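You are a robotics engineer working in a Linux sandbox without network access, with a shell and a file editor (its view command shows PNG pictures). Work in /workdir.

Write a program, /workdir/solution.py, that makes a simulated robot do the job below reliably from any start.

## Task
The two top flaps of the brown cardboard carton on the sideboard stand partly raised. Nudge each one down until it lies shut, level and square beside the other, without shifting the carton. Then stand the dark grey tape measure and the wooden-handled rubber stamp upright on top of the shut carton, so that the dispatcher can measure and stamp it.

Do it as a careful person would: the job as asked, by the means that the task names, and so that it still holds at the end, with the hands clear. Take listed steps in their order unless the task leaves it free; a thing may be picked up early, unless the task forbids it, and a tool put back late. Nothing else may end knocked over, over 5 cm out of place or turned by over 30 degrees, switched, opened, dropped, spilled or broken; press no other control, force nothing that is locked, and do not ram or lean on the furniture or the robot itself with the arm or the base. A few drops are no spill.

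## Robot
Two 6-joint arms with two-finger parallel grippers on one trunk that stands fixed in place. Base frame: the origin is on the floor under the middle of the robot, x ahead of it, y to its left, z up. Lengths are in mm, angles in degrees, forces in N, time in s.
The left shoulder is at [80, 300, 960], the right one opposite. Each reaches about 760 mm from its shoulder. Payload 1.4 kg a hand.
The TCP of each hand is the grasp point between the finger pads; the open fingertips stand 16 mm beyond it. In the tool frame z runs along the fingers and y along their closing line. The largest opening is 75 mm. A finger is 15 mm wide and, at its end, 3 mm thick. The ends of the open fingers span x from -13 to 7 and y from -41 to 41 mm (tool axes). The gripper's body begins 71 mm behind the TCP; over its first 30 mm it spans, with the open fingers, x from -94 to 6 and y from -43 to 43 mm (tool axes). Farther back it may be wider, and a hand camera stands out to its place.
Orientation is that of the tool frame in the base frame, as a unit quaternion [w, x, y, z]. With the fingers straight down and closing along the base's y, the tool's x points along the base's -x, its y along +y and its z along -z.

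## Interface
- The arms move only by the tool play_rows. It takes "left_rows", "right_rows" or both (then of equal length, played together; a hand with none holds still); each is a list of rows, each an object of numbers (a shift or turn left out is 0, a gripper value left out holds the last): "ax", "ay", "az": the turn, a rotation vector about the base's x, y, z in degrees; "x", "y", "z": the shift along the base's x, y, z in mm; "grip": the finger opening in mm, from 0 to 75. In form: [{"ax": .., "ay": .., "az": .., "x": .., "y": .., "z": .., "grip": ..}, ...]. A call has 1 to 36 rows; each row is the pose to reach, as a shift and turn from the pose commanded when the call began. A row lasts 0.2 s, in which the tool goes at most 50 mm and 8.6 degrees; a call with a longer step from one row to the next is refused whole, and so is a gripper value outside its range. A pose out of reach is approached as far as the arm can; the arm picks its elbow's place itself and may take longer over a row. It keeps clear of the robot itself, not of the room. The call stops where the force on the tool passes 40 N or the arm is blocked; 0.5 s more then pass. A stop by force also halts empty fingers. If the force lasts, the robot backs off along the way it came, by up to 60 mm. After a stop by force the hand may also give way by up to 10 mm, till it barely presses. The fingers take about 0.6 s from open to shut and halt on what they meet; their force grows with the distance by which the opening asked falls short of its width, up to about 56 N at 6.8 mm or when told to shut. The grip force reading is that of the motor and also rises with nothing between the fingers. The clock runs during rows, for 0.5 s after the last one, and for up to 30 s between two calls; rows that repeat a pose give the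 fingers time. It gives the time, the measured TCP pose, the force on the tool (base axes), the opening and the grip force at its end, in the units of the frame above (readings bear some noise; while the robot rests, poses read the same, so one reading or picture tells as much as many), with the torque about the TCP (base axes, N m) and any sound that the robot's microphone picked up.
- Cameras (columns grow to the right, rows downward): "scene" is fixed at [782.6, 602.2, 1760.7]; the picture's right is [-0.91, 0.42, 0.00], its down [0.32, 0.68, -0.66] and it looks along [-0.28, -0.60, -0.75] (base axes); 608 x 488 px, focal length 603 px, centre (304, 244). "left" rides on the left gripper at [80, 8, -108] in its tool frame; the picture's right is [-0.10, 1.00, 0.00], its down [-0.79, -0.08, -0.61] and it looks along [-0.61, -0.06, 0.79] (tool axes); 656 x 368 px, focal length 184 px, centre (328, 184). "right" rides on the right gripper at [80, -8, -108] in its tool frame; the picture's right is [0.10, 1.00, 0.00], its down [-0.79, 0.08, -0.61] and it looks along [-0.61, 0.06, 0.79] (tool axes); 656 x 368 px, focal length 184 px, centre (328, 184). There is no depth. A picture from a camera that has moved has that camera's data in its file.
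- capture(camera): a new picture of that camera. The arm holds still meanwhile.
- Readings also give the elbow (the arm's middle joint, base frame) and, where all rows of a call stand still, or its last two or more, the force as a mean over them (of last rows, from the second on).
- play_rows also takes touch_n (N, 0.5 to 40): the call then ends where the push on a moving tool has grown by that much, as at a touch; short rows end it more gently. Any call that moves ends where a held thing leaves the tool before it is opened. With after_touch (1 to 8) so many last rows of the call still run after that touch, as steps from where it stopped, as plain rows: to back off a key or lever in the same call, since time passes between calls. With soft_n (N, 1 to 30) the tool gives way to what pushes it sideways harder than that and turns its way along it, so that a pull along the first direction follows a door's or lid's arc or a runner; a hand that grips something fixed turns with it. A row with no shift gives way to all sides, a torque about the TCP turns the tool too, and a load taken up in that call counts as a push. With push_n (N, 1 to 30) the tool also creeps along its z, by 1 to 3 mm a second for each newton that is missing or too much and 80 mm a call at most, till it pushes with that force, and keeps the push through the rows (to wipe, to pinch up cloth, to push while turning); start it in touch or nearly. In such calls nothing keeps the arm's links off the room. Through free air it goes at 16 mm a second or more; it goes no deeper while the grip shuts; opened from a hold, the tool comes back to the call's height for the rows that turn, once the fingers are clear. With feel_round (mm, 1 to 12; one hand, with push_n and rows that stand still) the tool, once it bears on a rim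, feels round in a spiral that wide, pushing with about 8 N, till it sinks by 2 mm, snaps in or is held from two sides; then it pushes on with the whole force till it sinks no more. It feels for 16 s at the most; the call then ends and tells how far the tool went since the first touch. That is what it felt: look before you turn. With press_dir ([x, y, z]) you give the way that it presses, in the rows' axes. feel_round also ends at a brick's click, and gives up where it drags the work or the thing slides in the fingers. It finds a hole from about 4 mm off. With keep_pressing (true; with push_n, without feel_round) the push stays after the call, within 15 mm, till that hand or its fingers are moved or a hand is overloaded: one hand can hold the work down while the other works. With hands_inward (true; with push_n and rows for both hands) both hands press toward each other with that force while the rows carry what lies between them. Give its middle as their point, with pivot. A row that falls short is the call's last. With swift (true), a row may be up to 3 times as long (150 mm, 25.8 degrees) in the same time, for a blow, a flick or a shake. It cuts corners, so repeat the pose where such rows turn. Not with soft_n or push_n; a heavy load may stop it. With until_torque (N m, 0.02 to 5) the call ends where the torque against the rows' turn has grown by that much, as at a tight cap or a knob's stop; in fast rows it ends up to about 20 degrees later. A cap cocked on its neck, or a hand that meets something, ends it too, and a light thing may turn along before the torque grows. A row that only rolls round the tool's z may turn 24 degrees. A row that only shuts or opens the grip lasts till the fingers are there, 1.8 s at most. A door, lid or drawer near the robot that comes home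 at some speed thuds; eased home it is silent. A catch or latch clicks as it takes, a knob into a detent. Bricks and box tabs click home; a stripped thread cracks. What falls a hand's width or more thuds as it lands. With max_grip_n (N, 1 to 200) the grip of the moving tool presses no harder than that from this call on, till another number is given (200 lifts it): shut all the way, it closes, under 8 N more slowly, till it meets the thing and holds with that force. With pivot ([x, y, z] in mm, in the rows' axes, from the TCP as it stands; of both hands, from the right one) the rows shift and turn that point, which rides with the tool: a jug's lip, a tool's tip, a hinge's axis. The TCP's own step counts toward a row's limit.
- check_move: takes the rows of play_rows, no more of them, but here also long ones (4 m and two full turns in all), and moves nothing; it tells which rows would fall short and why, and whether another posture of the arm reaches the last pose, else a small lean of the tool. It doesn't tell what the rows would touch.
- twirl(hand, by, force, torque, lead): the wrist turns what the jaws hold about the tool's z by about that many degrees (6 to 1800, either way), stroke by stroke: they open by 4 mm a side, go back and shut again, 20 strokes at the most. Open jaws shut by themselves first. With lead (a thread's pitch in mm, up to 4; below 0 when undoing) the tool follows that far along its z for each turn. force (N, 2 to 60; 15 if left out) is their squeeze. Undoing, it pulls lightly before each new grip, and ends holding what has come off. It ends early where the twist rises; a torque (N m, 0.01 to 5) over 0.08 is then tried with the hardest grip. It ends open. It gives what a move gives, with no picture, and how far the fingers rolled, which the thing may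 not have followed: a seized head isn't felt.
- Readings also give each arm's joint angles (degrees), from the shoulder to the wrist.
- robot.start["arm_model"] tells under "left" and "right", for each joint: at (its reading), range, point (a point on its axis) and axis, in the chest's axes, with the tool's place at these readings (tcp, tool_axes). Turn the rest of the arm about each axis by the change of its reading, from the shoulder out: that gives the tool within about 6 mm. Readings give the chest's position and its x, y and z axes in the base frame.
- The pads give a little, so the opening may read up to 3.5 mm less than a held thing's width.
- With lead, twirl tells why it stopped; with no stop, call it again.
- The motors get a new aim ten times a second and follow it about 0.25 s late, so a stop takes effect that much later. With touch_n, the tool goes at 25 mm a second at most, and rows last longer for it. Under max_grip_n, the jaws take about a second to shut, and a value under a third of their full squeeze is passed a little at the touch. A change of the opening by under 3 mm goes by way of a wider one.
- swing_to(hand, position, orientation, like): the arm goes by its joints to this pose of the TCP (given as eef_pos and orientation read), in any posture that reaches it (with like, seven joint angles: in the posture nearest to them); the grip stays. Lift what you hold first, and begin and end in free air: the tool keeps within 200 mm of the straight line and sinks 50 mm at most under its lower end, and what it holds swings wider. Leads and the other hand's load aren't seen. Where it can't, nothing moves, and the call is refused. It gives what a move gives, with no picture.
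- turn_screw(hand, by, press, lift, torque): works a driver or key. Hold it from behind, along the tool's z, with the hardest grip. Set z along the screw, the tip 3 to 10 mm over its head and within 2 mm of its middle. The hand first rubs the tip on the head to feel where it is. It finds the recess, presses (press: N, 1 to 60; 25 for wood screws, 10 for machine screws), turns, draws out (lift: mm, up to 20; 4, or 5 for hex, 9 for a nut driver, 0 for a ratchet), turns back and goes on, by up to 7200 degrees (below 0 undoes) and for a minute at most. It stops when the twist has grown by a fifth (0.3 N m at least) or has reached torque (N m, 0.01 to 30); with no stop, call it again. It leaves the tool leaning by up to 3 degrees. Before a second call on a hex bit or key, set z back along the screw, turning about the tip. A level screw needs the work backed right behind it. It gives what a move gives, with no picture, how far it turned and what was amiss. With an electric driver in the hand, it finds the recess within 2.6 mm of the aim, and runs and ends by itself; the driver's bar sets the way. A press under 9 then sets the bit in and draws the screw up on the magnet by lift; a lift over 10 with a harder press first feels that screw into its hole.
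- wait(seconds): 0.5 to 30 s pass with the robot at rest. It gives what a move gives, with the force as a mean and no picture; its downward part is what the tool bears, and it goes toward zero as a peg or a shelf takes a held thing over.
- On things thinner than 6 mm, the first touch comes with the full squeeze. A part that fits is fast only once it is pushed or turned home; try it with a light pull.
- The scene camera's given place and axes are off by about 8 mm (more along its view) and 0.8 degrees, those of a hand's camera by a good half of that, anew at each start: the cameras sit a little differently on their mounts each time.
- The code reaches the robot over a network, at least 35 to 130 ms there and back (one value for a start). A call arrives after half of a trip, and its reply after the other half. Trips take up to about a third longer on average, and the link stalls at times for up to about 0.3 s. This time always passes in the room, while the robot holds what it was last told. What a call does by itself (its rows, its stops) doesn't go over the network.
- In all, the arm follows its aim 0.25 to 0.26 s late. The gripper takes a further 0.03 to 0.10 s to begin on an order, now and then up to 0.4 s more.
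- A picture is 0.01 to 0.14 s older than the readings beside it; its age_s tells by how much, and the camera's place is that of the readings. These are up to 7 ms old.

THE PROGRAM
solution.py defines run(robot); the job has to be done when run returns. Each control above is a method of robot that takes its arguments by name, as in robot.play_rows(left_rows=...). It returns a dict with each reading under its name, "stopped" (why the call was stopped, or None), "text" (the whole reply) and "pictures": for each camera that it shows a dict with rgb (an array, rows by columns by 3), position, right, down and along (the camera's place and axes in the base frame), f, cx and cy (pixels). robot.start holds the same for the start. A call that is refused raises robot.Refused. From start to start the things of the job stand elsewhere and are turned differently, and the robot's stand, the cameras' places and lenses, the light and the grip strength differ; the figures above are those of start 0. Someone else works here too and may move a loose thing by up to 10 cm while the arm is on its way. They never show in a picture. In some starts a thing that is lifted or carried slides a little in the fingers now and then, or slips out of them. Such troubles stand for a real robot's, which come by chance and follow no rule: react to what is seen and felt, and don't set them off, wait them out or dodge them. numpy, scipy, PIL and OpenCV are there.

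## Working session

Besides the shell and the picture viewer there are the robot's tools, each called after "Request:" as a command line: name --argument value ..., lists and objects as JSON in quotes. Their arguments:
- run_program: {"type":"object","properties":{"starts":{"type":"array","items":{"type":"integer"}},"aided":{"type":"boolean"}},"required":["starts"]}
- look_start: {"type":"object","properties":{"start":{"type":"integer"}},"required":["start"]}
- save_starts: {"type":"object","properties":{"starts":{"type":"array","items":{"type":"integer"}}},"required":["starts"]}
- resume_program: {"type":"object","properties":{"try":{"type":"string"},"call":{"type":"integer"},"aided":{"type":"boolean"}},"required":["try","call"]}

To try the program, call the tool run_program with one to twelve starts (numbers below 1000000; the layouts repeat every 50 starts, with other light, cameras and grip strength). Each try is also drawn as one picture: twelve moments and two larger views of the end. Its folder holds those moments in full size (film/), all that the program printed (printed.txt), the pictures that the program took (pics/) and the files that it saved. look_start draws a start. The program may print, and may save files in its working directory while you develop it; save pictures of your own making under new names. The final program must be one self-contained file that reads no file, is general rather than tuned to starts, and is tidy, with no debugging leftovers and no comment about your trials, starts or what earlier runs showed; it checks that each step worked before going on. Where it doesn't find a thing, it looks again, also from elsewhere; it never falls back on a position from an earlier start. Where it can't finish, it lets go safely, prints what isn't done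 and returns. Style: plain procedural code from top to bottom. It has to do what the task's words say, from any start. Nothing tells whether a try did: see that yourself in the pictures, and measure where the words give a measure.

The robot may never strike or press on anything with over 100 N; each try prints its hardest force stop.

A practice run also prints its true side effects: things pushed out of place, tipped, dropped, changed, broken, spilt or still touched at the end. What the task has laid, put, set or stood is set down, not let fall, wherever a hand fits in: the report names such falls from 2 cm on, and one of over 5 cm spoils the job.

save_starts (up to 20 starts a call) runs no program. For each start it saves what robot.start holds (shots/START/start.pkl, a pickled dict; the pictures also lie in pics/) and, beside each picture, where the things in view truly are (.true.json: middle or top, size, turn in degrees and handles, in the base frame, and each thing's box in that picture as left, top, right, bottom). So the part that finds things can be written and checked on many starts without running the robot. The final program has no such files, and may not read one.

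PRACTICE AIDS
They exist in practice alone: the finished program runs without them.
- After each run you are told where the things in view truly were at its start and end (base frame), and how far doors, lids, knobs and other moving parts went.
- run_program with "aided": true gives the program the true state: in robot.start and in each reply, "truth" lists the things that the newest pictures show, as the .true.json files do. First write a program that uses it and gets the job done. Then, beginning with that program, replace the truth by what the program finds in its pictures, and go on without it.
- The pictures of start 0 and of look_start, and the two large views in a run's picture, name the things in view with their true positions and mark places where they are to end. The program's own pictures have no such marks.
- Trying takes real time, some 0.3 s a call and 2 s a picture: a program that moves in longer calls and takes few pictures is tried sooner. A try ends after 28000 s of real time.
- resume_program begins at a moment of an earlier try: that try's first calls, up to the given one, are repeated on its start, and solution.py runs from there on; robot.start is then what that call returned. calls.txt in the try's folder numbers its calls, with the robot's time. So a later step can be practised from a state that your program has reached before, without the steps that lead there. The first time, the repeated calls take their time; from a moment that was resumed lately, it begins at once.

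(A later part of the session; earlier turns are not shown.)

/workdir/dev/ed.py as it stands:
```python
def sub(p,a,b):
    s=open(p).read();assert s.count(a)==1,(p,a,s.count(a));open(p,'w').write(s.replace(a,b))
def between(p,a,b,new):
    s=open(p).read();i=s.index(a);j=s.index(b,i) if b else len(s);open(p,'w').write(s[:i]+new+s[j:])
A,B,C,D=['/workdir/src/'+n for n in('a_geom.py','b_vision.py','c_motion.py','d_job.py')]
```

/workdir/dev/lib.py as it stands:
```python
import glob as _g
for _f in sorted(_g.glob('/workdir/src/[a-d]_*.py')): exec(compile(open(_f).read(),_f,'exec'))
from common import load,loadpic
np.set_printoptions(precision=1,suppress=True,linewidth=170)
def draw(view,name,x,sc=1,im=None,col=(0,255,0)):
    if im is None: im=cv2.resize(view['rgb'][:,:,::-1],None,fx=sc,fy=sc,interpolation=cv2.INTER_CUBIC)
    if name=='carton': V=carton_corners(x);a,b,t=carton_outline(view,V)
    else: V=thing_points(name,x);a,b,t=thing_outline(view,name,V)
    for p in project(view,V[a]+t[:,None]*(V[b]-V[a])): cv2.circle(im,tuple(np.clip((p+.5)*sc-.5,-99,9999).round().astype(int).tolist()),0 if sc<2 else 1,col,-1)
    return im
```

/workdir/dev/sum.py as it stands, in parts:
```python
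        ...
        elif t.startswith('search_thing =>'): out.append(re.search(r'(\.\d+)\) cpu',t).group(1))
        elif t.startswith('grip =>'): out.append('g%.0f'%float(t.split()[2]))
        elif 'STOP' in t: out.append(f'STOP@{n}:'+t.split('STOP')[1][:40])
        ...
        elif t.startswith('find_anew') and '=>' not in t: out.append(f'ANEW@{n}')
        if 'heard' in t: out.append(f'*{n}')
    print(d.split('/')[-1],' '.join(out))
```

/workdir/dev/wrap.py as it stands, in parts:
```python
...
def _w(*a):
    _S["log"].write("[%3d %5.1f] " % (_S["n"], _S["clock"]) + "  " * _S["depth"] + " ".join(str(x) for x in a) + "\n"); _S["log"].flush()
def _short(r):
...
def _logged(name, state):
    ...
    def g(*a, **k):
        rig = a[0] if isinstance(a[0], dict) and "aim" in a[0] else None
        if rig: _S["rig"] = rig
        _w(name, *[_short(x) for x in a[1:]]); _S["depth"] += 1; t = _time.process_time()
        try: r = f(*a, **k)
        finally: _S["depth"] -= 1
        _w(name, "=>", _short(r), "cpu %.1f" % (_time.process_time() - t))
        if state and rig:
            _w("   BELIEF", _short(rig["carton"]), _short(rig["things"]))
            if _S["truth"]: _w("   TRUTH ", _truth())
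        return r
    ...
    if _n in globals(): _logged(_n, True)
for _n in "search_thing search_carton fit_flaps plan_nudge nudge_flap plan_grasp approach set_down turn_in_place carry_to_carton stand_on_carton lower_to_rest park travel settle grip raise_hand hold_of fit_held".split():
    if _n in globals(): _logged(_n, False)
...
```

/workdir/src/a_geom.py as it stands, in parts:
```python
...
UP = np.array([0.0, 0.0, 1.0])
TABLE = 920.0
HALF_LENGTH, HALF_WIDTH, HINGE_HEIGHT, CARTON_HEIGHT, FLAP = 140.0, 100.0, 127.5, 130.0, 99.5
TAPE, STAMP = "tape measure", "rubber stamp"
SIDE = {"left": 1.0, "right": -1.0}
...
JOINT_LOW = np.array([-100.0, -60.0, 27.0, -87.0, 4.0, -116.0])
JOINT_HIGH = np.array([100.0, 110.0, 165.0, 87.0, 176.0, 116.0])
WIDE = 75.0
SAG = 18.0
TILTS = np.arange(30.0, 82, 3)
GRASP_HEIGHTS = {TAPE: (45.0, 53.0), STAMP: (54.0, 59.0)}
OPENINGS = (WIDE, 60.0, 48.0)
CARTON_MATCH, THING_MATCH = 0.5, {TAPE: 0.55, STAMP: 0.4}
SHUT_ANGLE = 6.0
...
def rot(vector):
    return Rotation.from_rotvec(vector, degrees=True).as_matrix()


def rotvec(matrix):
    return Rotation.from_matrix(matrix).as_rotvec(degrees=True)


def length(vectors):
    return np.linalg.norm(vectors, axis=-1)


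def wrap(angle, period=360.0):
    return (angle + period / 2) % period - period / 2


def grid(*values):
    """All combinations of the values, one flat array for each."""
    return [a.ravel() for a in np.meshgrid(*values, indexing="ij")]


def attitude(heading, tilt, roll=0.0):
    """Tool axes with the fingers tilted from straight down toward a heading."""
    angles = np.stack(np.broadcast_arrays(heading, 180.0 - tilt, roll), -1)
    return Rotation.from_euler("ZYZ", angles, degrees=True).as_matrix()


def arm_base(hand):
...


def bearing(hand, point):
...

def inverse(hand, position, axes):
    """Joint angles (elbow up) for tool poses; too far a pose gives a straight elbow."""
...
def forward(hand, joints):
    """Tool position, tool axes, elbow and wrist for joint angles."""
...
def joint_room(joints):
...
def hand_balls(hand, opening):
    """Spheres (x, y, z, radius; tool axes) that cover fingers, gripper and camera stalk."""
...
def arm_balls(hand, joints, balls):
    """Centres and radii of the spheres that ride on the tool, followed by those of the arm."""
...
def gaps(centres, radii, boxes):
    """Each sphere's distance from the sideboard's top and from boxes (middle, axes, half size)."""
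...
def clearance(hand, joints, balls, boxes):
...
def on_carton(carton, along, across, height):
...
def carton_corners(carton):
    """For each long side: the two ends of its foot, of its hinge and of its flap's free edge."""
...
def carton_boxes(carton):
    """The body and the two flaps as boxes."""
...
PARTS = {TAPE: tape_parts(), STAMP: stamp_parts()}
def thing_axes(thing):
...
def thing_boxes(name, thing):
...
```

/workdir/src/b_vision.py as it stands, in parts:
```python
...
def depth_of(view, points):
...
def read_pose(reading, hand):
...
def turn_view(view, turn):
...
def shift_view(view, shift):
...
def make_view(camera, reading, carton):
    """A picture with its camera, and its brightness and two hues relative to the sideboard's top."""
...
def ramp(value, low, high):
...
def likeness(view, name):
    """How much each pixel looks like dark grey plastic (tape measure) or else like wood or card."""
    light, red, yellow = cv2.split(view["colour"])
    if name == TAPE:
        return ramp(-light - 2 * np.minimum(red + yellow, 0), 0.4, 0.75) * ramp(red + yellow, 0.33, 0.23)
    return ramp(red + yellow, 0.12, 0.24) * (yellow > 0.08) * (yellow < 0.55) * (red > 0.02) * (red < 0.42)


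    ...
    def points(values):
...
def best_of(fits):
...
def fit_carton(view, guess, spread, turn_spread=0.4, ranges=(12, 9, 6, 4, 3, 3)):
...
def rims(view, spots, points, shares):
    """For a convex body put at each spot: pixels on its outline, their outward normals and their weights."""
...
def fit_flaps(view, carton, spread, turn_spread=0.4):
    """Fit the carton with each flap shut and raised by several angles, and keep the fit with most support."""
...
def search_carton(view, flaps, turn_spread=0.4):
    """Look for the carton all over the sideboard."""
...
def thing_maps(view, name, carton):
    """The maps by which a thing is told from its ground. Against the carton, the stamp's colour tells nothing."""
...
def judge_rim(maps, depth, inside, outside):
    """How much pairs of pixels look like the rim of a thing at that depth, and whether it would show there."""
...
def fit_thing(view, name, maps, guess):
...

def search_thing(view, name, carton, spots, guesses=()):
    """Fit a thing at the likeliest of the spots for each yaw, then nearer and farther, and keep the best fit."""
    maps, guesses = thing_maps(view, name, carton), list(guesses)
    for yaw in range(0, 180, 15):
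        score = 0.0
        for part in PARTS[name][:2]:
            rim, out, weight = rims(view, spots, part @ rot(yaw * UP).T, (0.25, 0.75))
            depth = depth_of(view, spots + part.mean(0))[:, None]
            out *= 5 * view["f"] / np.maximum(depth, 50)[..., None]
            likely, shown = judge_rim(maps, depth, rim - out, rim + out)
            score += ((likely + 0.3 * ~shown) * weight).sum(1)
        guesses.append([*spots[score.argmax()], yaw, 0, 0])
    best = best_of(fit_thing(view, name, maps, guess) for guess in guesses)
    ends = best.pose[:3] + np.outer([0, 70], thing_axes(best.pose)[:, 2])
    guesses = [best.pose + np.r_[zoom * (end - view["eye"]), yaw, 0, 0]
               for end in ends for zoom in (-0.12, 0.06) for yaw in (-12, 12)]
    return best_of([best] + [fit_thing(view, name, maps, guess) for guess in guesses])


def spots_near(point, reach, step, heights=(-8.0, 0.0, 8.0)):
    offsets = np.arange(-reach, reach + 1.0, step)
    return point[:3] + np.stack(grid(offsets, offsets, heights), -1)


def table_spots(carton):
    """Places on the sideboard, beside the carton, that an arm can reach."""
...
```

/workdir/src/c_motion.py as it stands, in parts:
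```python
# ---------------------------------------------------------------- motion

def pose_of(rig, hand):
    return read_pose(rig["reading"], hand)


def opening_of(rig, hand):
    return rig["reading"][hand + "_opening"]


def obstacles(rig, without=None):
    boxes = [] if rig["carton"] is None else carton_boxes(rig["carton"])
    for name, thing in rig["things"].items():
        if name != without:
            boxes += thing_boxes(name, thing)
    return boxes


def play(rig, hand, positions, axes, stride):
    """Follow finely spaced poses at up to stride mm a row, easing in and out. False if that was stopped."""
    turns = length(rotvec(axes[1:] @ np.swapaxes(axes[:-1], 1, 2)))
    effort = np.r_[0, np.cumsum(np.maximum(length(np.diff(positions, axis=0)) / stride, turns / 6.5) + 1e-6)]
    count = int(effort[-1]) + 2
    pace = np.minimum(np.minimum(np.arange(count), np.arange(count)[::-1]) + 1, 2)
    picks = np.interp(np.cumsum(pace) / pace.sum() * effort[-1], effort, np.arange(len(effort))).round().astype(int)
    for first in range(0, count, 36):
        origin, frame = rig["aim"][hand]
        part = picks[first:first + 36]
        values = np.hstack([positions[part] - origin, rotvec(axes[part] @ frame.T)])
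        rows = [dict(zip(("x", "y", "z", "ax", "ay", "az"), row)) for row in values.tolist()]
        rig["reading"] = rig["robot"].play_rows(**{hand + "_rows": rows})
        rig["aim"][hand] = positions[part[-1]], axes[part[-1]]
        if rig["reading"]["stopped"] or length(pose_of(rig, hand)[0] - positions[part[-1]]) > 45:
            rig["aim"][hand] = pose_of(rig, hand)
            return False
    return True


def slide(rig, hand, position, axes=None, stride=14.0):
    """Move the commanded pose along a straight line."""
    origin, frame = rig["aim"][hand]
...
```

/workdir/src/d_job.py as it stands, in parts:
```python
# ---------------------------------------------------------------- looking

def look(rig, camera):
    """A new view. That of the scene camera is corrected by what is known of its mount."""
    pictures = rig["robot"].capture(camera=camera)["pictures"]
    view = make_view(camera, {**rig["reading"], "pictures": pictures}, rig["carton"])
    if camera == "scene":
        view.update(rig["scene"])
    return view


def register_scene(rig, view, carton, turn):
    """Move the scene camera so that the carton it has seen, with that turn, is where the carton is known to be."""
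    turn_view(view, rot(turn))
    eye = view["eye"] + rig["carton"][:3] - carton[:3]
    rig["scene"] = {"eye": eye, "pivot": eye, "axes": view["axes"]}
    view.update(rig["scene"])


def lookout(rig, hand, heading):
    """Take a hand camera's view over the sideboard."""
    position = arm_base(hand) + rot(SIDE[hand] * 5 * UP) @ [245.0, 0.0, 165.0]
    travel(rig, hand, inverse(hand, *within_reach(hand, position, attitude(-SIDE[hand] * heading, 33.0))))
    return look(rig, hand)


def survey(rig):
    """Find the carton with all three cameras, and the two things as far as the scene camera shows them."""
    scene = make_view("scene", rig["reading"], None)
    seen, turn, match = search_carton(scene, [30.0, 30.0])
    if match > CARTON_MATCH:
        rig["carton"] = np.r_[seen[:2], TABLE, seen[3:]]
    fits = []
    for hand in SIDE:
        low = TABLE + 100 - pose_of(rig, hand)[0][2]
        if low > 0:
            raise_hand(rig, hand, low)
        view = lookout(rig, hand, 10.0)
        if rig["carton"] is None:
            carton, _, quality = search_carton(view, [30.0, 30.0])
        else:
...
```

View /workdir/dev/g.png

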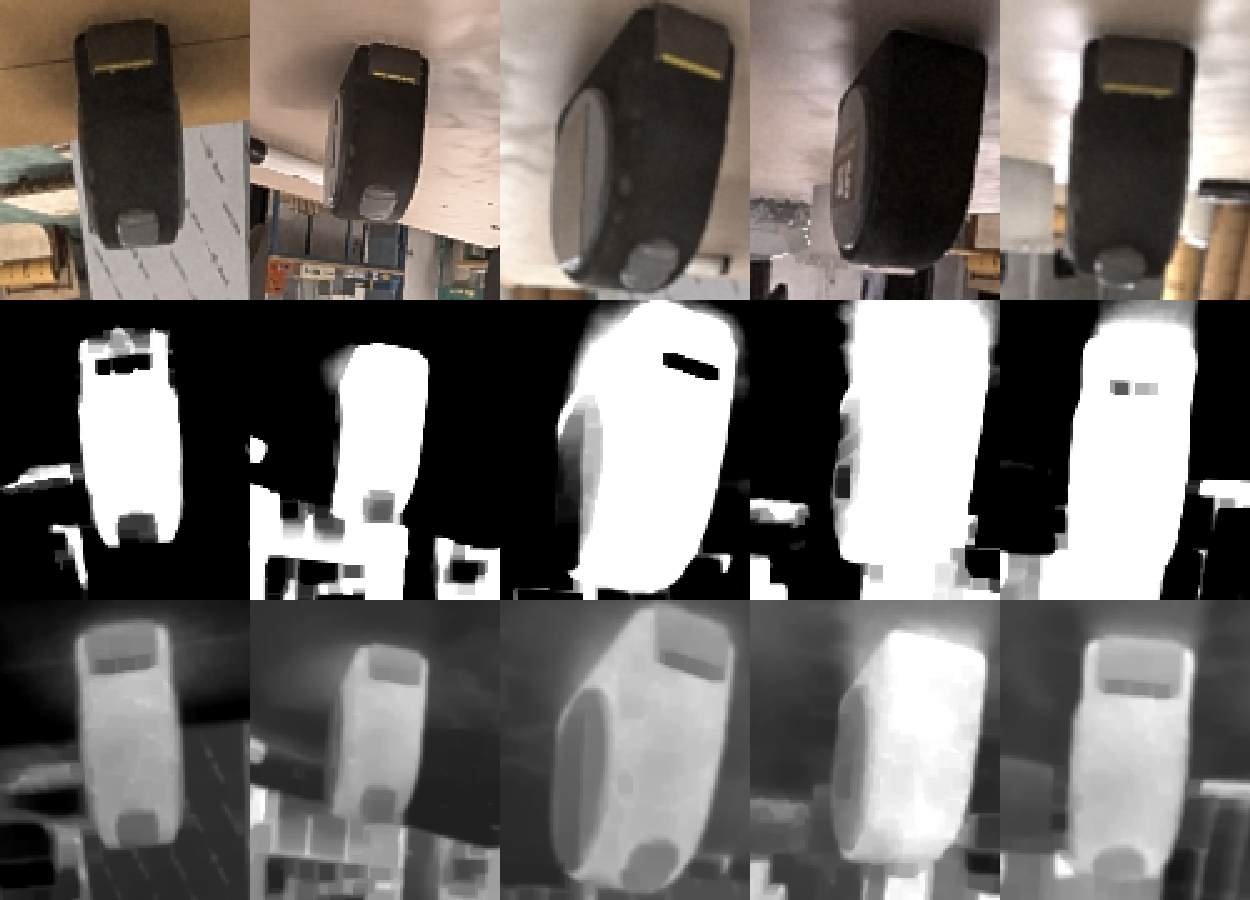

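```bash
cd /workdir/dev; python3 - <<'EOF'
from ed import *
sub(B,'''    if name == TAPE:
        like, level = (cv2.morphologyEx(plane, cv2.MORPH_CLOSE, np.ones((5, 5))) for plane in (like, level))
''','')
between(B,'def search_thing','def spots_near','''def search_thing(view, name, carton, spots, expected=None):
    """Fit a thing at the likeliest of the spots for each yaw, then nearer and farther, and keep the best fit.

    Of fits that are about as good, the one closest to the expected pose wins.
    """
    def merit(fit):
        return fit.match - (0 if expected is None else min(0.004 * length(fit.pose[:3] - expected[:3]), 0.12))

    maps, guesses = thing_maps(view, name, carton), [] if expected is None else [expected]
    for yaw in range(0, 180, 15):
        score = 0.0
        for part in PARTS[name][:2]:
            rim, out, weight = rims(view, spots, part @ rot(yaw * UP).T, (0.25, 0.75))
            depth = depth_of(view, spots + part.mean(0))[:, None]
            out *= 5 * view["f"] / np.maximum(depth, 50)[..., None]
            likely, shown = judge_rim(maps, depth, rim - out, rim + out)
            score += ((likely + 0.3 * ~shown) * weight).sum(1)
        guesses.append([*spots[score.argmax()], yaw, 0, 0])
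    best = max((fit_thing(view, name, maps, guess) for guess in guesses), key=merit)
    ends = best.pose[:3] + np.outer([0, 70], thing_axes(best.pose)[:, 2])
    guesses = [best.pose + np.r_[zoom * (end - view["eye"]), yaw, 0, 0]
               for end in ends for zoom in (-0.12, 0.06) for yaw in (-12, 12)]
    return max([best] + [fit_thing(view, name, maps, guess) for guess in guesses], key=merit)


''')
sub(B,'''    guesses = [best.pose + np.r_[zoom * (end - view["eye"]), yaw, 0, 0]
               for end in ends for zoom in (-0.12, 0.06) for yaw in (-12, 12)]''','''    guesses = [best.pose + np.r_[farther * way / length(way), yaw, 0, 0]
               for way in ends - view["eye"] for farther in (-18, 9) for yaw in (-12, 12)]''')

open(C,'w').write('''# ---------------------------------------------------------------- motion

def pose_of(rig, hand):
    return read_pose(rig["reading"], hand)


def true_pose(rig, hand):
    """The hand's pose as its camera last showed it to differ from the readings."""
    (position, axes), (shift, skew) = pose_of(rig, hand), rig["error"][hand]
    return position + shift, skew @ axes


def as_read(rig, hand, position, axes):
    """What the readings would be with the hand truly at this pose."""
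    shift, skew = rig["error"][hand]
    return position - shift, skew.T @ axes


def opening_of(rig, hand):
    return rig["reading"][hand + "_opening"]


def other_hand(hand):
    return "left" if hand == "right" else "right"


def obstacles(rig, hand, without=None):
    """Boxes round the carton (the first three), the things and the other hand."""
    boxes = [] if rig["carton"] is None else carton_boxes(rig["carton"])
    for name, thing in rig["things"].items():
        if name != without:
            boxes += thing_boxes(name, thing)
    position, axes = pose_of(rig, other_hand(hand))
    return boxes + [(position - 95 * axes[:, 2], axes, np.array([90.0, 55.0, 105.0]))]


def play(rig, hand, positions, axes, stride):
    """Follow finely spaced poses at up to stride mm a row, easing in and out. False if that was stopped."""
    turns = length(rotvec(axes[1:] @ np.swapaxes(axes[:-1], 1, 2)))
    effort = np.r_[0, np.cumsum(np.maximum(length(np.diff(positions, axis=0)) / stride, turns / 6.5) + 1e-6)]
    count = int(effort[-1]) + 2
    pace = np.minimum(np.minimum(np.arange(count), np.arange(count)[::-1]) + 1, 2)
    picks = np.interp(np.cumsum(pace) / pace.sum() * effort[-1], effort, np.arange(len(effort))).round().astype(int)
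    for first in range(0, count, 36):
        origin, frame = rig["aim"][hand]
        part = picks[first:first + 36]
        values = np.hstack([positions[part] - origin, rotvec(axes[part] @ frame.T)])
        rows = [dict(zip(("x", "y", "z", "ax", "ay", "az"), row)) for row in values.tolist()]
        rig["reading"] = rig["robot"].play_rows(**{hand + "_rows": rows})
        rig["aim"][hand] = positions[part[-1]], axes[part[-1]]
        if rig["reading"]["stopped"] or length(pose_of(rig, hand)[0] - positions[part[-1]]) > 50:
            rig["aim"][hand] = pose_of(rig, hand)
            return False
    return True


def within_reach(hand, position, axes):
    """The pose itself, or else with the fingers leant outward as little as the arm needs to get there."""
    across = rot(bearing(hand, position) * UP)[:, 1]
    leant = rot(-np.arange(0.0, 25.0)[:, None] * across) @ axes
    return position, leant[np.argmax(np.minimum(joint_room(inverse(hand, position, leant)), 0))]


def slide(rig, hand, position, axes, stride=14.0):
    """Move the commanded pose along a straight line."""
    (origin, frame), (position, axes) = rig["aim"][hand], within_reach(hand, position, axes)
    share = np.linspace(0, 1, 201)[:, None]
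    return play(rig, hand, origin + share * (position - origin), rot(share * rotvec(axes @ frame.T)) @ frame, stride)


def trim(rig, hand, position, axes, tolerance):
    """Bring the measured pose to a pose close by, commanding as far beyond it as the soft joints trail."""
    for _ in range(3):
        at, frame = pose_of(rig, hand)
        miss, twist = position - at, rotvec(within_reach(hand, position, axes)[1] @ frame.T)
        if length(miss) < tolerance and length(twist) < tolerance:
            break
        aim, aim_axes = rig["aim"][hand]
        if not slide(rig, hand, position + np.clip(aim + 0.8 * miss - position, -12, 12), rot(0.6 * twist) @ aim_axes):
            return False
    return length(pose_of(rig, hand)[0] - position) < tolerance + 6


def shortfall(gap, run):
    """By how much paths come nearer to things than they should, given how near their two ends are."""
    need = np.minimum(gap[:, :1] + 0.3 * run, gap[:, -1:] + 0.3 * (run[:, -1:] - run))
    return np.maximum(np.minimum(need - 2, 35) - gap, 0).max(1)


def travel(rig, hand, goal, load=None):
    """Go to joint angles by the shortest of a family of arcs that keeps clear. load: name and tool points."""
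    start = inverse(hand, *rig["aim"][hand])
    if abs(goal - start).max() < 0.5:
        return True
    balls, offset = hand_balls(hand, opening_of(rig, hand)), rig["error"][hand][0]
    if load:
        balls, offset = np.vstack([balls, np.c_[load[1], np.full(len(load[1]), 4.0)]]), offset - SAG * UP
    boxes = obstacles(rig, hand, load[0] if load else None)
    lift, fold, begin, end = grid([0, 6, 12, 18, 26, 36], [0, 12, 25, 40], [0, 0.25], [1, 0.75])

    def arcs(count, k):
        share = np.linspace(0, 1, count)
        done = ramp(share, begin[k, None], end[k, None])[..., None]
        bulge = lift[k, None] * [0, -1, 0, 0.6, 0, 0] + fold[k, None] * [0, -1, 1, 0, 0, 0]
        joints = start + (3 - 2 * done) * done ** 2 * (goal - start) + np.sin(np.pi * share)[:, None] * bulge[:, None]
        return np.clip(joints, np.minimum(JOINT_LOW, start), np.maximum(JOINT_HIGH, start))

    centres, radii = arm_balls(hand, arcs(40, np.arange(len(lift))).reshape(-1, 6), balls)
    centres = centres.reshape(len(lift), 40, -1, 3) + offset
    run = np.cumsum(length(np.diff(centres, axis=1, prepend=centres[:, :1])).max(-1), 1)
    gap = gaps(centres, radii, boxes).min(-1)
    over_clutter = gaps(centres, radii, []).min(-1) - 70
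    best = np.argmin(shortfall(gap, run) + 0.3 * shortfall(over_clutter, run) + 0.01 * run[:, -1])
    if gap[best].min() < min(gap[best, 0] - 4, 0):
        return False
    return play(rig, hand, *forward(hand, arcs(800, np.array([best]))[0])[:2], 28.0 if load else 40.0)


def raise_hand(rig, hand, by):
    """Go up without turning, drawing back toward the shoulder where the reach needs it."""
    position, axes = rig["aim"][hand]
    inward = -rot(bearing(hand, position) * UP)[:, 0]
    goals = position + by * UP + np.arange(0.0, 0.6 * by, 3)[:, None] * inward
    reached = joint_room(inverse(hand, goals, axes)) >= 0
    return slide(rig, hand, goals[np.argmax(reached) if reached.any() else -1], axes, 20.0)


def lower_to_rest(rig, hand, axes, lowest, stride):
    """Step straight down till the hand has twice failed to follow. False if it meets nothing."""
    stalled = 0
    while stalled < 2:
        before = pose_of(rig, hand)[0][2]
        if before < lowest or not slide(rig, hand, rig["aim"][hand][0] - 5 * UP, axes, stride):
            return False
        stalled = stalled + 1 if before - pose_of(rig, hand)[0][2] < 1.7 else 0
    return True


def move_fingers(rig, hand, opening, force=40):
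    rows = [{"grip": float(opening)}] * 2
    rig["reading"] = rig["robot"].play_rows(**{hand + "_rows": rows}, max_grip_n=force)
    return opening_of(rig, hand)


def open_fingers(rig, hand, opening):
    for _ in range(3):
        if abs(opening_of(rig, hand) - opening) > 4:
            move_fingers(rig, hand, opening)


def park(rig, hand):
    """Draw the arm back to where it hides the least of the work from the scene camera."""
    swing, lean = grid(SIDE[hand] * np.arange(0.0, 61, 15), [-12.0, -30.0])
    joints = np.stack(np.broadcast_arrays(swing, lean, 68 - lean, 75.0, 90.0, 0.0), -1)
    centres, radii = arm_balls(hand, joints, hand_balls(hand, WIDE))
    eye = np.array(rig["robot"].start["pictures"]["scene"]["position"])
    sight = np.stack(grid(np.arange(400.0, 760, 50), np.arange(-400.0, 401, 50), TABLE + 50), -1) - eye
    aside = length(np.cross((centres - eye)[:, :, None], sight / length(sight)[:, None]))
    hidden = (aside < radii[:, None] + 15).any(1).sum(1)
    crowding = np.maximum(60 - gaps(centres, radii, obstacles(rig, hand)[:-1]).min(1), 0)
    return travel(rig, hand, joints[np.argmin(hidden + crowding + 0.02 * abs(swing) - 0.02 * lean)])


''')

open(D,'w').write('''# ---------------------------------------------------------------- looking

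def look(rig, camera):
    """A new view, corrected for where the camera truly is. A hand's camera tells that by the carton."""
    pictures = rig["robot"].capture(camera=camera)["pictures"]
    carton = rig["carton"]
    view = make_view(camera, {**rig["reading"], "pictures": pictures}, carton)
    if camera == "scene":
        view.update(rig["scene"])
    elif rig["surveyed"]:
        shift = rig["error"][camera][0] * [0.5, 0.5, 1.0]
        fit = best_of(fit_carton(view, carton - np.r_[shift + up * UP, 0, 0, 0], [3, 3, 6, 0.5, 0.5, 0.5],
                                 ranges=(18, 14, 9, 6, 4, 3, 3)) for up in (0, -10, 10))
        view["sees_carton"] = fit.match > CARTON_MATCH and length(carton[:2] - fit.pose[:2]) < 25
        shift = carton[:3] - fit.pose[:3] if view["sees_carton"] else shift
        rig["error"][camera] = shift, view["skew"]
        shift_view(view, shift)
    return view


def lookout(rig, hand, heading):
    """Take a hand camera's view over the sideboard."""
    position = arm_base(hand) + rot(SIDE[hand] * 5 * UP) @ [245.0, 0.0, 165.0]
    travel(rig, hand, inverse(hand, *within_reach(hand, position, attitude(-SIDE[hand] * heading, 33.0))))
    return look(rig, hand)


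def survey(rig):
    """Find the carton with all three cameras, and the two things as far as the scene camera shows them."""
    scene = make_view("scene", rig["reading"], None)
    seen = search_carton(scene, [30.0, 30.0])
    if seen.match > CARTON_MATCH:
        rig["carton"] = np.r_[seen.pose[:2], TABLE, seen.pose[3:]]
    poses = []
    for hand in SIDE:
        low = TABLE + 100 - pose_of(rig, hand)[0][2]
        if low > 0:
            raise_hand(rig, hand, low)
        view = lookout(rig, hand, 10.0)
        if rig["carton"] is None:
            fit = search_carton(view, [30.0, 30.0])
        else:
            fit = fit_carton(view, rig["carton"], [12, 12, 5, 0.7, 2, 2], ranges=(14, 12, 9, 6, 4, 3, 3))
        if fit.match > CARTON_MATCH:
            poses.append(fit.pose)
            rig["carton"] = np.r_[np.mean(poses, 0)[:2], TABLE, fit.pose[3:]]
    if rig["carton"] is None:
        return False
    seen = best_of([seen, fit_flaps(scene, rig["carton"], [30, 30, 6, 3])])
    if seen.match > CARTON_MATCH:
        rig["carton"][3:] = seen.pose[3:]
        turn_view(scene, rot(seen.turn))
        shift_view(scene, rig["carton"][:3] - seen.pose[:3])
        rig["scene"] = {key: scene[key] for key in ("eye", "pivot", "axes")}
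    for name in PARTS:
        fit = search_thing(scene, name, rig["carton"], table_spots(rig["carton"]))
        if fit.match > THING_MATCH[name]:
            rig["things"][name] = fit.pose
    rig["surveyed"] = True
    return True


def check_carton(rig):
    """Bring the carton and its flaps up to date by the scene camera. True unless it is seen to have moved."""
    before, view = rig["carton"], look(rig, "scene")
    fit = fit_flaps(view, before, [6, 6, 0.1, 2], 0.01)
    if fit.match < CARTON_MATCH + 0.15:
        other = search_carton(view, before[4:], 0.01)
        fit = other if other.match > fit.match + 0.1 and other.support > fit.support else fit
    if fit.match < CARTON_MATCH:
        return True
    carton = np.r_[fit.pose[:2], TABLE, fit.pose[3:]]
    if abs(wrap(carton[3] - before[3])) > 90:
        carton = np.r_[carton[:3], carton[3] + 180, carton[5], carton[4]]
    stayed = length(carton[:2] - before[:2]) < 10 and abs(wrap(carton[3] - before[3])) < 4
    rig["carton"] = np.r_[(before if stayed else carton)[:4], carton[4:]]
    return stayed


def find_near(rig, camera, name, reach):
    """Find a thing within reach of where it was."""
    view, expected = look(rig, camera), rig["things"][name]
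    fit = search_thing(view, name, rig["carton"], spots_near(expected, reach, max(4.0, reach / 16)), expected)
    if fit.match > THING_MATCH[name]:
        rig["things"][name] = fit.pose
    return fit.match > THING_MATCH[name]


def find_anew(rig, name):
    """Look for a thing on the sideboard and on the carton, with one camera after the other."""
    rig["things"].pop(name, None)
    top = on_carton(rig["carton"], *grid(np.arange(-135.0, 136, 9), np.arange(-90.0, 91, 9), CARTON_HEIGHT))
    spots = np.vstack([table_spots(rig["carton"]), top])
    for camera, heading in (("scene", 0), ("right", 10), ("left", 10), ("right", 40), ("left", 40)):
        view = look(rig, camera) if camera == "scene" else lookout(rig, camera, heading)
        fit = search_thing(view, name, rig["carton"], spots)
        if fit.match > THING_MATCH[name]:
            rig["things"][name] = fit.pose
            return True
    return False


# ---------------------------------------------------------------- the flaps

def plan_nudge(rig, flap):
    """The hand, and its poses above the flap and with its lower fingertip on the shut flap."""
    carton, side = rig["carton"], 1 if flap == 4 else -1
    slope = np.radians(np.clip(carton[flap], 0, 60))
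    lever = 0.66 * FLAP * np.cos(slope)
    rise = FLAP * np.sin(slope) + 22
    along, veer, tilt, roll, ease = grid(np.arange(-110.0, 111, 22), [-30, -15, 0, 15, 30], np.arange(36.0, 85, 4),
                                         [-95, -75, -55, 55, 75, 95], [0, 8, 16])
    tips = on_carton(carton, along, side * (HALF_WIDTH - lever), CARTON_HEIGHT)
    finger = np.stack(np.broadcast_arrays(0.0, -np.sign(roll) * (WIDE / 2 + 3), 16.0), -1)[..., None]
    shut, half_shut = carton.copy(), carton.copy()
    shut[flap], half_shut[flap] = 0, carton[flap] / 2
    plans = []
    for hand in SIDE:
        heading, things = bearing(hand, tips) + veer, obstacles(rig, hand)[3:]
        low_axes, high_axes = attitude(heading, tilt, roll), attitude(heading, tilt + ease, roll)
        low, high = tips - (low_axes @ finger)[..., 0], tips + rise * UP - (high_axes @ finger)[..., 0]
        low_joints, high_joints = inverse(hand, low, low_axes), inverse(hand, high, high_axes)
        room = np.minimum(joint_room(low_joints), joint_room(high_joints))
        for sign in (-1, 1):
            k = np.flatnonzero((room > 1) & (np.sign(roll) == sign))
            if not len(k):
                continue
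            balls = hand_balls(hand, WIDE)
            rest = balls[(balls[:, 1] * sign > 0) | (balls[:, 2] < -50)]
            above = clearance(hand, high_joints[k], balls, carton_boxes(carton) + things)
            midway = clearance(hand, 0.75 * low_joints[k] + 0.25 * high_joints[k], rest, carton_boxes(half_shut))
            below = clearance(hand, low_joints[k], rest, carton_boxes(shut) + things)
            cost = (np.maximum(18 - above, 0) + 0.5 * np.maximum(15 - midway, 0) + np.maximum(20 - below, 0)
                    + 0.3 * np.maximum(10 - room[k], 0) + 0.1 * ease[k] + 0.03 * abs(along[k]) + 0.03 * tilt[k]
                    + 0.02 * abs(veer[k]))
            best = k[np.argmin(cost)]
            plans.append((cost.min(), hand, (high[best], high_axes[best]), (low[best], low_axes[best])))
    return min(plans, key=lambda plan: plan[0])[1:] if plans else None


def nudge_flap(rig, flap):
    """Press a flap down with one fingertip and ease it home."""
    plan = plan_nudge(rig, flap)
    if plan is None:
        return
    hand, high, (low, axes) = plan
    open_fingers(rig, hand, WIDE)
    if travel(rig, hand, inverse(hand, *high)) and trim(rig, hand, *high, 8.0) and check_carton(rig):
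        look(rig, hand)
        low = as_read(rig, hand, low, axes)[0]
        if slide(rig, hand, low + 16 * UP, axes, 8.0) and lower_to_rest(rig, hand, axes, low[2] - 25, 1.2):
            rig["carton"][flap] = 0.0
        slide(rig, hand, *high, 20.0)
    park(rig, hand)


def open_flaps(rig):
    """The flaps that are not shut, the one nearer to the robot first."""
    hinges = carton_corners(rig["carton"])[[2, 8], 0]
    return [flap for flap in 4 + np.argsort(hinges) if rig["carton"][flap] > SHUT_ANGLE]


def shut_flaps(rig):
    for _ in range(7):
        if not open_flaps(rig):
            break
        nudge_flap(rig, open_flaps(rig)[0])
        check_carton(rig)
    return not open_flaps(rig)


# ---------------------------------------------------------------- the two things

def stands_on_carton(rig, name):
    thing = rig["things"].get(name)
    if thing is None:
        return False
    along, across, height = (thing[:3] - rig["carton"][:3]) @ rot(rig["carton"][3] * UP)
    return (abs(along) < HALF_LENGTH - 20 and abs(across) < HALF_WIDTH - 20 and abs(height - CARTON_HEIGHT) < 25
            and thing_axes(thing)[2, 2] > 0.95)


def tightness(gap):
    """What it costs to pass something by this gap."""
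    return 0.3 * np.maximum(22 - gap, 0) ** 2 + 1e3 * (gap < 2)


def plan_places(rig, hand, name, height):
    """For each tilt in TILTS: the cost, foot and heading of the best place for a thing on the carton."""
    along, across = grid(np.arange(-96.0, 97, 12), np.arange(-55.0, 56, 11))
    spots = on_carton(rig["carton"], along, across, CARTON_HEIGHT)
    cost = 0.02 * (np.maximum(abs(along) - 70, 0) ** 2 + np.maximum(abs(across) - 35, 0) ** 2)
    other = TAPE if name == STAMP else STAMP
    if stands_on_carton(rig, other):
        apart = length(spots - rig["things"][other][:3])
        cost += 0.2 * np.maximum(115 - apart, 0) + 1e3 * (apart < 80)
    else:
        reach = length(spots - arm_base(other_hand(hand)))
        left_over = np.where(length(spots[:, None] - spots) > 110, reach, 1e3).min(1)
        cost += 0.06 * (left_over - reach.min()) + 0.3 * np.maximum(left_over - 600, 0) - 0.02 * (reach - reach.max())
    spot, veer = grid(np.arange(len(spots)), np.arange(-45.0, 46, 15))
    heading = bearing(hand, spots[spot]) + veer
    balls, boxes = hand_balls(hand, 60.0), obstacles(rig, hand, name)
    places = []
    for tilt in TILTS:
        axes = attitude(heading, tilt)
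        joints = inverse(hand, spots[spot] + height * UP, axes)
        room = np.minimum(joint_room(joints), joint_room(inverse(hand, spots[spot] + (height + 25) * UP, axes)))
        total = np.where(room > 0, cost[spot] + 0.03 * abs(veer) + 0.3 * np.maximum(10 - room, 0), 1e4)
        k = np.flatnonzero(room > 0)
        if len(k):
            total[k] += 0.5 * tightness(clearance(hand, joints[k], balls, boxes))
        best = np.argmin(total)
        places.append((total[best], spots[spot[best]], heading[best]))
    return places


def place_costs(places, tilt):
    """What each place costs a hand that took the thing with this tilt: any other tilt leans the thing."""
    lean = abs(TILTS - np.asarray(tilt)[..., None])
    return np.array([place[0] for place in places]) + 0.7 * lean + 0.1 * lean ** 2 + 1e3 * (lean > 18)


def plan_grasp(rig, name, earlier):
    """The best way to take a thing. It is direct if it serves to stand the thing on the carton."""
    thing = rig["things"][name]
    plans = []
    for hand in SIDE:
        radial = bearing(hand, thing[:3])
        veers = np.r_[np.arange(-88.0, 89, 4), wrap(thing[3] - radial, 180)]
        veer, tilt, height = grid(veers, TILTS, GRASP_HEIGHTS[name])
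        positions, axes = thing[:3] + height[:, None] * UP, attitude(radial + veer, tilt)
        joints = inverse(hand, positions, axes)
        room = np.minimum(joint_room(joints), joint_room(inverse(hand, positions + 20 * UP, axes)))
        k = np.flatnonzero(room > 0)
        if not len(k):
            continue
        heading, tilt, height = radial + veer[k], tilt[k], height[k]
        askew = abs(wrap(heading - thing[3], 180)) * (name == TAPE)
        width = 32 * np.cos(np.radians(askew)) + 62 * np.sin(np.radians(askew))
        onward = place_costs(plan_places(rig, hand, name, GRASP_HEIGHTS[name][0]), tilt).min(1)
        direct = (askew < 13) & (onward < 500)
        common = 0.5 * np.maximum(10 - room[k], 0) + 0.002 * veer[k] ** 2 + 0.05 * abs(tilt - 48)
        common += np.where(direct, onward + 0.5 * askew + 0.5 * (height - GRASP_HEIGHTS[name][0]),
                           60 + 40 * rig["turns"][name] + 0.4 * askew - 0.5 * height)
        if earlier:
            common += 12 if hand != earlier["hand"] else np.minimum(0.2 * abs(wrap(heading - earlier["heading"])), 12)
        for opening in OPENINGS:
            gap = clearance(hand, joints[k], hand_balls(hand, opening), obstacles(rig, hand, name))
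            slack = (opening - width) / 2
            cost = common + tightness(gap) + 0.2 * np.maximum(15 - slack, 0) ** 2 + 1e3 * (slack < 2)
            best = np.argmin(cost)
            plans.append({"cost": cost[best], "hand": hand, "heading": heading[best], "height": height[best],
                          "axes": axes[k[best]], "opening": opening, "direct": direct[best]})
    return min((plan for plan in plans if plan["cost"] < 1e3), key=lambda plan: plan["cost"], default=None)


def stand_off(rig, hand, position, axes, back, up, without=None):
    """A pose in reach and clear of everything, about so far behind and above a grasp."""
    radial, ahead = rot(bearing(hand, position) * UP), axes[:, 2] * [1, 1, 0] / length(axes[:2, 2])
    higher, farther, inward, lean = grid(up * np.arange(0.0, 1.1, 0.25), [-back / 2, 0, 20, 40], [0, 20, 40],
                                         np.arange(0.0, 21, 4))
    positions = (position + (up + higher)[:, None] * UP - (back + farther)[:, None] * ahead
                 - inward[:, None] * radial[:, 0] * (without is None))
    leant = rot(-lean[:, None] * radial[:, 1]) @ axes
    joints = inverse(hand, positions, leant)
    gap = clearance(hand, joints, hand_balls(hand, opening_of(rig, hand)), obstacles(rig, hand, without))
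    positions, leant = as_read(rig, hand, positions, leant)
    beyond = np.maximum(-joint_room(inverse(hand, positions, leant)), 0)
    best = np.argmin(0.3 * higher + 0.2 * abs(farther) + 0.25 * inward + lean + tightness(gap - 5) + 200 * beyond)
    return positions[best], leant[best]


def approach(rig, name):
    """Bring the open fingers round a thing, looking again at each stage. Gives the plan, or None."""
    plan = None
    for _ in range(4):
        earlier, plan = plan, plan_grasp(rig, name, plan)
        if plan is None:
            return None
        hand, axes = plan["hand"], plan["axes"]
        park(rig, other_hand(hand))
        viewpoint = stand_off(rig, hand, rig["things"][name][:3] + 50 * UP, axes, 80, 62)
        at, frame = rig["aim"][hand]
        if earlier and length(at - viewpoint[0]) < 45 and length(rotvec(viewpoint[1] @ frame.T)) < 20:
            break
        if not (travel(rig, hand, inverse(hand, *viewpoint)) and find_near(rig, hand, name, 120.0)):
            return None
    open_fingers(rig, hand, plan["opening"])
    above = stand_off(rig, hand, rig["things"][name][:3] + plan["height"] * UP, axes, 20, 42, name)
    for stage in ("above", "round"):
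        foot = rig["things"][name][:3]
        pose = above if stage == "above" else as_read(rig, hand, foot + (plan["height"] + 3) * UP, axes)
        arrived = slide(rig, hand, *pose) and trim(rig, hand, *pose, 5.0)
        if not (arrived and find_near(rig, hand, name, 20.0) and length(rig["things"][name][:3] - foot) < 25):
            slide(rig, hand, *above)
            slide(rig, hand, *viewpoint)
            return None
    trim(rig, hand, *as_read(rig, hand, rig["things"][name][:3] + plan["height"] * UP, axes), 3.5)
    return plan


def holds(rig, hand):
    return opening_of(rig, hand) > 10


def let_go(rig, plan, name, hold):
    """Open the fingers and draw them back off the thing, to where the camera sees it."""
    hand = plan["hand"]
    position, axes = true_pose(rig, hand)
    turned = axes @ hold[1]
    rig["things"][name] = np.r_[position + axes @ hold[0], np.degrees(np.arctan2(turned[1, 0], turned[0, 0])), 0, 0]
    open_fingers(rig, hand, np.clip(opening_of(rig, hand) + 22, 52, WIDE))
    slide(rig, hand, *stand_off(rig, hand, position, axes, 25, 38, name), 12.0)
    slide(rig, hand, *stand_off(rig, hand, position, axes, 80, 62), 25.0)


def set_down(rig, hand, position, axes):
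    """From well above, lower what the hand holds till it rests, with the hand near that pose."""
    position, axes = as_read(rig, hand, position, axes)
    miss = position - pose_of(rig, hand)[0]
    if length(miss[:2]) > 6 and not slide(rig, hand, rig["aim"][hand][0] + miss * [1, 1, 0], axes):
        return False
    height = pose_of(rig, hand)[0][2] - position[2]
    if height > 20 and not slide(rig, hand, rig["aim"][hand][0] - (height - 16) * UP, axes, 6.0):
        return False
    return holds(rig, hand) and lower_to_rest(rig, hand, axes, position[2] - 30, 3.0) and holds(rig, hand)


def turn_in_place(rig, plan, name, hold, frame):
    """Set the thing down close by, turned and placed so that the next grasp is easy."""
    hand, thing = plan["hand"], rig["things"][name]
    dx, dy, turn = grid(np.arange(-45.0, 46, 15), np.arange(-60.0, 61, 15), np.arange(-90.0, 91, 6))
    feet = thing[:3] + np.stack([dx, dy, 0 * dx], -1)
    axes = rot(turn[:, None] * UP) @ frame
    boxes = obstacles(rig, hand, name)
    cost = 0.15 * np.hypot(dx, dy) + 0.05 * abs(turn) + 1e3 * (feet[:, 0] < min(thing[0], 520))
    for share, opening in ((0.35, 35.0), (0.7, 35.0), (1.0, 60.0)):
        between = rot(share * turn[:, None] * UP) @ frame
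        joints = inverse(hand, thing[:3] + share * (feet - thing[:3]) - between @ hold[0] + 10 * UP, between)
        cost += tightness(clearance(hand, joints, hand_balls(hand, opening), boxes))
        cost += 3 * np.maximum(-joint_room(joints), 0)
    cost += tightness(gaps(feet + 70 * UP, 38, boxes))
    veer = wrap(thing[3] + turn - bearing(hand, feet), 180) * (name == TAPE)
    joints = inverse(hand, feet + plan["height"] * UP, attitude(bearing(hand, feet) + veer, 57.0))
    cost += (0.3 * abs(veer) + 2 * np.maximum(8 - joint_room(joints), 0)
             + tightness(clearance(hand, joints, hand_balls(hand, WIDE), boxes) - 5))
    best = np.argmin(cost)
    position = feet[best] - axes[best] @ hold[0]
    return (slide(rig, hand, *as_read(rig, hand, position + (20 + SAG) * UP, axes[best]))
            and set_down(rig, hand, position, axes[best]))


def carry_to_carton(rig, plan, name, hold, frame):
    hand = plan["hand"]
    tilt, heading = np.degrees([np.arccos(-frame[2, 2]), np.arctan2(frame[1, 2], frame[0, 2])])
    load = name, np.vstack([part[::3] for part in PARTS[name]]) @ hold[1].T + hold[0]
    for _ in range(3):
        places = plan_places(rig, hand, name, plan["height"])
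        best = np.argmin(place_costs(places, tilt))
        _, foot, way = places[best]
        axes = attitude(way, tilt if abs(TILTS[best] - tilt) < 2 else TILTS[best]) @ attitude(heading, tilt).T @ frame
        position = foot - axes @ hold[0]
        over = within_reach(hand, *as_read(rig, hand, position + (35 + SAG) * UP, axes))
        if not (travel(rig, hand, inverse(hand, *over), load) and holds(rig, hand)):
            return False
        if look(rig, hand)["sees_carton"] or check_carton(rig):
            return set_down(rig, hand, position, axes)
    return False


def move_thing(rig, plan, name):
    """Take the thing between the fingers to the carton, or else to where it is easier to take. False if lost."""
    hand = plan["hand"]
    width = move_fingers(rig, hand, 0.0)
    (position, frame), thing = true_pose(rig, hand), rig["things"][name]
    if name == TAPE and width < 36:
        thing[3] = np.degrees(np.arctan2(frame[1, 2], frame[0, 2]))
    hold = (thing[:3] - position) @ frame * [1, 0, 1], frame.T @ thing_axes(thing)
    direct = plan["direct"] and width < 38
    rig["turns"][name] += not direct
    aim, axes = rig["aim"][hand]
    done = (holds(rig, hand) and slide(rig, hand, aim + (25 + SAG) * UP, axes) and holds(rig, hand)
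            and (carry_to_carton if direct else turn_in_place)(rig, plan, name, hold, frame))
    if not done and holds(rig, hand):
        lower_to_rest(rig, hand, rig["aim"][hand][1], TABLE + 20, 3.0)
    let_go(rig, plan, name, hold)
    return done


def stand_on_carton(rig, name):
    for _ in range(7):
        if stands_on_carton(rig, name):
            break
        plan = approach(rig, name) if name in rig["things"] else None
        if plan and move_thing(rig, plan, name) and find_near(rig, plan["hand"], name, 40.0):
            continue
        for hand in SIDE:
            park(rig, hand)
        check_carton(rig)
        find_anew(rig, name)


def run(robot):
    rig = {"robot": robot, "reading": robot.start, "carton": None, "things": {}, "scene": {}, "surveyed": False,
           "aim": {hand: read_pose(robot.start, hand) for hand in SIDE},
           "error": {hand: (np.zeros(3), np.eye(3)) for hand in SIDE}, "turns": {name: 0 for name in PARTS}}
    if not survey(rig):
        print("Not done: the carton was not found.")
        return
    if not shut_flaps(rig):
        print("Not done: a flap is not shut.")
        return
    for name in (TAPE, STAMP):
        stand_on_carton(rig, name)
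        for hand in SIDE:
            park(rig, hand)
    check_carton(rig)
    print([(find_near(rig, "scene", name, 20.0), stands_on_carton(rig, name)) for name in PARTS], open_flaps(rig))
''')
s=open('/workdir/dev/wrap.py').read()
s=s.replace('settle grip raise_hand hold_of fit_held','trim move_fingers raise_hand move_thing look').replace('''        _w(name, "=>", _short(r),''','''        if name == "look" and a[1] in SIDE: _w("error", _short(rig["error"][a[1]]))
        _w(name, "=>", _short(r),''')
open('/workdir/dev/wrap.py','w').write(s)
s=open('/workdir/dev/sum.py').read()
s=s.replace("tilt=(\\d+)"," t(\\d+) ").replace("r'(\\.\\d+)\\) cpu'","r'(\\.\\d+), [-\\d.]+\\) cpu'").replace("'grip =>'","'move_fingers =>'").replace("        if 'heard'","        if 'sees_carton=False' in t: out.append(f'nc{n}')\n        if 'heard'")
open('/workdir/dev/sum.py','w').write(s)
EOF
cat > t4.py <<'EOF'
from lib import *
import time,sys
def ht(R): return np.degrees([np.arctan2(R[1,2],R[0,2]),np.arccos(-R[2,2])]).round()
def mkrig(T):
    c=T['untaped carton'];rd={}
    for h in SIDE:
        p,R,_,_=forward(h,np.array([0,-12,80,75,90,0.]));q=Rotation.from_matrix(R).as_quat();rd[h+'_eef_pos']=p;rd[h+'_orientation']=np.r_[q[3],q[:3]];rd[h+'_opening']=75
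    return {'reading':rd,'turns':{n:0 for n in PARTS},'error':{h:(np.zeros(3),np.eye(3)) for h in SIDE},'carton':np.r_[c['centre'][:2],920,c['yaw'],0,0.],'things':{n:np.r_[T[n]['centre'][:2],920,T[n]['yaw'],0,0] for n in PARTS}}
if __name__=='__main__':
  for s in (map(int,sys.argv[1:]) if sys.argv[1:] else range(40)):
    d,T=load(s);c=T['untaped carton'];t0=time.time();rig=mkrig(T)
    o=f'{s}'
    for n in PARTS:
        p=plan_grasp(rig,n,None)
        if p is None: o+=' | NONE';continue
        t=rig['things'][n];h=p['hand'];tilt=ht(p['axes'])[1]
        g=clearance(h,inverse(h,t[:3]+UP*p['height'],p['axes']),hand_balls(h,p['opening']),obstacles(rig,h,n))
        pl=plan_places(rig,h,n,p['height']);b=np.argmin(place_costs(pl,tilt))
        o+=f" | {h[0]} {'dir' if p['direct'] else 'TURN'}{abs(wrap(p['heading']-t[3],180))*(n==TAPE):.0f} c{p['cost']:.0f} v{p['heading']-bearing(h,t[:3]):.0f} t{tilt:.0f}>{TILTS[b]:.0f} h{p['height']:.0f} o{p['opening']:.0f} g{g:.0f}"
        rig['things'][n]=np.r_[pl[b][1],pl[b][2],0,0]
    print(o)
EOF
python3 t4.py
```

```text
0 | l dir11 c16 v-16 t60>60 h53 o75 g22 | l dir0 c0 v0 t54>54 h54 o75 g37
1 | r TURN19 c50 v-56 t36>39 h53 o75 g23 | l dir0 c0 v0 t54>54 h54 o75 g37
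2 | r TURN43 c79 v-44 t60>60 h53 o75 g22 | l dir0 c0 v0 t48>48 h54 o75 g41
3 | r TURN58 c93 v32 t60>60 h53 o75 g19 | l dir0 c0 v0 t48>48 h54 o75 g41
4 | l dir0 c22 v5 t60>66 h53 o75 g22 | l dir0 c24 v-24 t63>72 h59 o75 g21
5 | r dir0 c5 v41 t54>54 h45 o75 g28 | l dir0 c2 v0 t57>57 h54 o75 g30
6 | r dir0 c3 v23 t54>54 h45 o75 g28 | l dir0 c0 v0 t54>54 h54 o75 g37
7 | r TURN42 c77 v52 t60>72 h53 o75 g22 | l dir0 c5 v0 t60>63 h54 o75 g23
8 | r dir0 c2 v3 t54>54 h45 o75 g28 | l dir0 c1 v-16 t48>48 h54 o60 g22
9 | r dir0 c8 v-46 t45>45 h45 o75 g22 | l dir0 c0 v0 t54>54 h54 o75 g37
10 | r dir0 c10 v-51 t57>57 h45 o75 g21 | l dir0 c7 v0 t57>57 h54 o75 g30
11 | r TURN17 c47 v-52 t36>45 h53 o75 g21 | l dir0 c0 v0 t48>48 h54 o75 g41
12 | l dir11 c24 v-8 t60>60 h53 o75 g17 | l dir0 c0 v0 t48>48 h54 o75 g25
13 | r dir0 c5 v39 t54>54 h45 o75 g28 | l dir0 c2 v0 t57>57 h54 o75 g30
14 | r TURN16 c52 v72 t60>69 h53 o75 g22 | l dir0 c13 v0 t63>69 h59 o75 g21
15 | r dir0 c11 v9 t57>60 h45 o75 g21 | l dir0 c6 v0 t51>51 h54 o75 g37
16 | r dir0 c7 v52 t54>54 h45 o75 g28 | l dir0 c1 v-12 t48>48 h54 o60 g21
17 | r dir0 c9 v-23 t57>60 h45 o75 g21 | l dir0 c7 v0 t60>60 h54 o75 g23
18 | r dir0 c30 v43 t60>69 h53 o75 g22 | l dir0 c11 v0 t63>66 h59 o75 g21
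19 | r dir0 c2 v22 t54>54 h45 o75 g28 | l dir0 c0 v-8 t48>48 h54 o60 g22
20 | r dir0 c2 v3 t54>54 h45 o75 g28 | l dir0 c2 v0 t48>48 h54 o75 g41
21 | r dir10 c19 v48 t60>60 h53 o75 g22 | l dir0 c2 v-24 t45>45 h54 o60 g21
22 | r dir0 c8 v-58 t51>51 h45 o75 g33 | l dir0 c0 v0 t48>48 h54 o75 g41
23 | r TURN20 c53 v-64 t51>54 h53 o75 g20 | l dir0 c0 v-8 t48>48 h54 o60 g23
24 | r dir13 c23 v-76 t54>54 h45 o75 g28 | l dir0 c5 v0 t60>63 h54 o75 g23
25 | r dir4 c12 v68 t54>54 h45 o75 g28 | l dir0 c0 v0 t51>51 h54 o75 g42
26 | r TURN25 c62 v72 t60>60 h53 o75 g22 | l dir0 c0 v0 t48>48 h54 o75 g41
27 | r dir0 c4 v39 t48>48 h45 o75 g32 | l dir0 c0 v0 t48>48 h54 o75 g22
28 | r dir0 c7 v11 t57>57 h45 o75 g21 | l dir0 c7 v0 t60>60 h54 o75 g23
29 | r dir0 c6 v-45 t54>54 h45 o75 g28 | l dir0 c3 v-36 t54>54 h54 o60 g22
30 | r dir0 c16 v51 t57>60 h45 o75 g21 | l dir0 c7 v0 t57>57 h54 o75 g30
31 | r dir0 c1 v18 t48>48 h45 o75 g32 | l dir0 c0 v0 t48>48 h54 o75 g29
32 | r dir0 c2 v-30 t48>48 h45 o75 g32 | l dir0 c0 v0 t51>51 h54 o75 g42
33 | r dir0 c29 v-52 t57>60 h45 o75 g21 | l dir0 c22 v0 t63>72 h59 o75 g21
34 | r dir0 c6 v-33 t57>57 h45 o75 g21 | l dir0 c6 v-24 t57>57 h54 o60 g23
35 | r dir0 c3 v-28 t54>54 h45 o75 g28 | l dir0 c0 v0 t48>48 h54 o75 g41
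36 | r dir0 c9 v-59 t54>54 h45 o75 g28 | l dir0 c4 v0 t48>48 h54 o75 g41
37 | r dir0 c7 v52 t51>51 h45 o75 g33 | l dir0 c0 v0 t48>48 h54 o75 g41
38 | r dir0 c2 v25 t51>51 h45 o75 g21 | l dir0 c0 v0 t48>48 h54 o75 g41
39 | r dir0 c8 v-53 t54>54 h45 o75 g28 | l dir0 c5 v0 t48>48 h54 o75 g41
```

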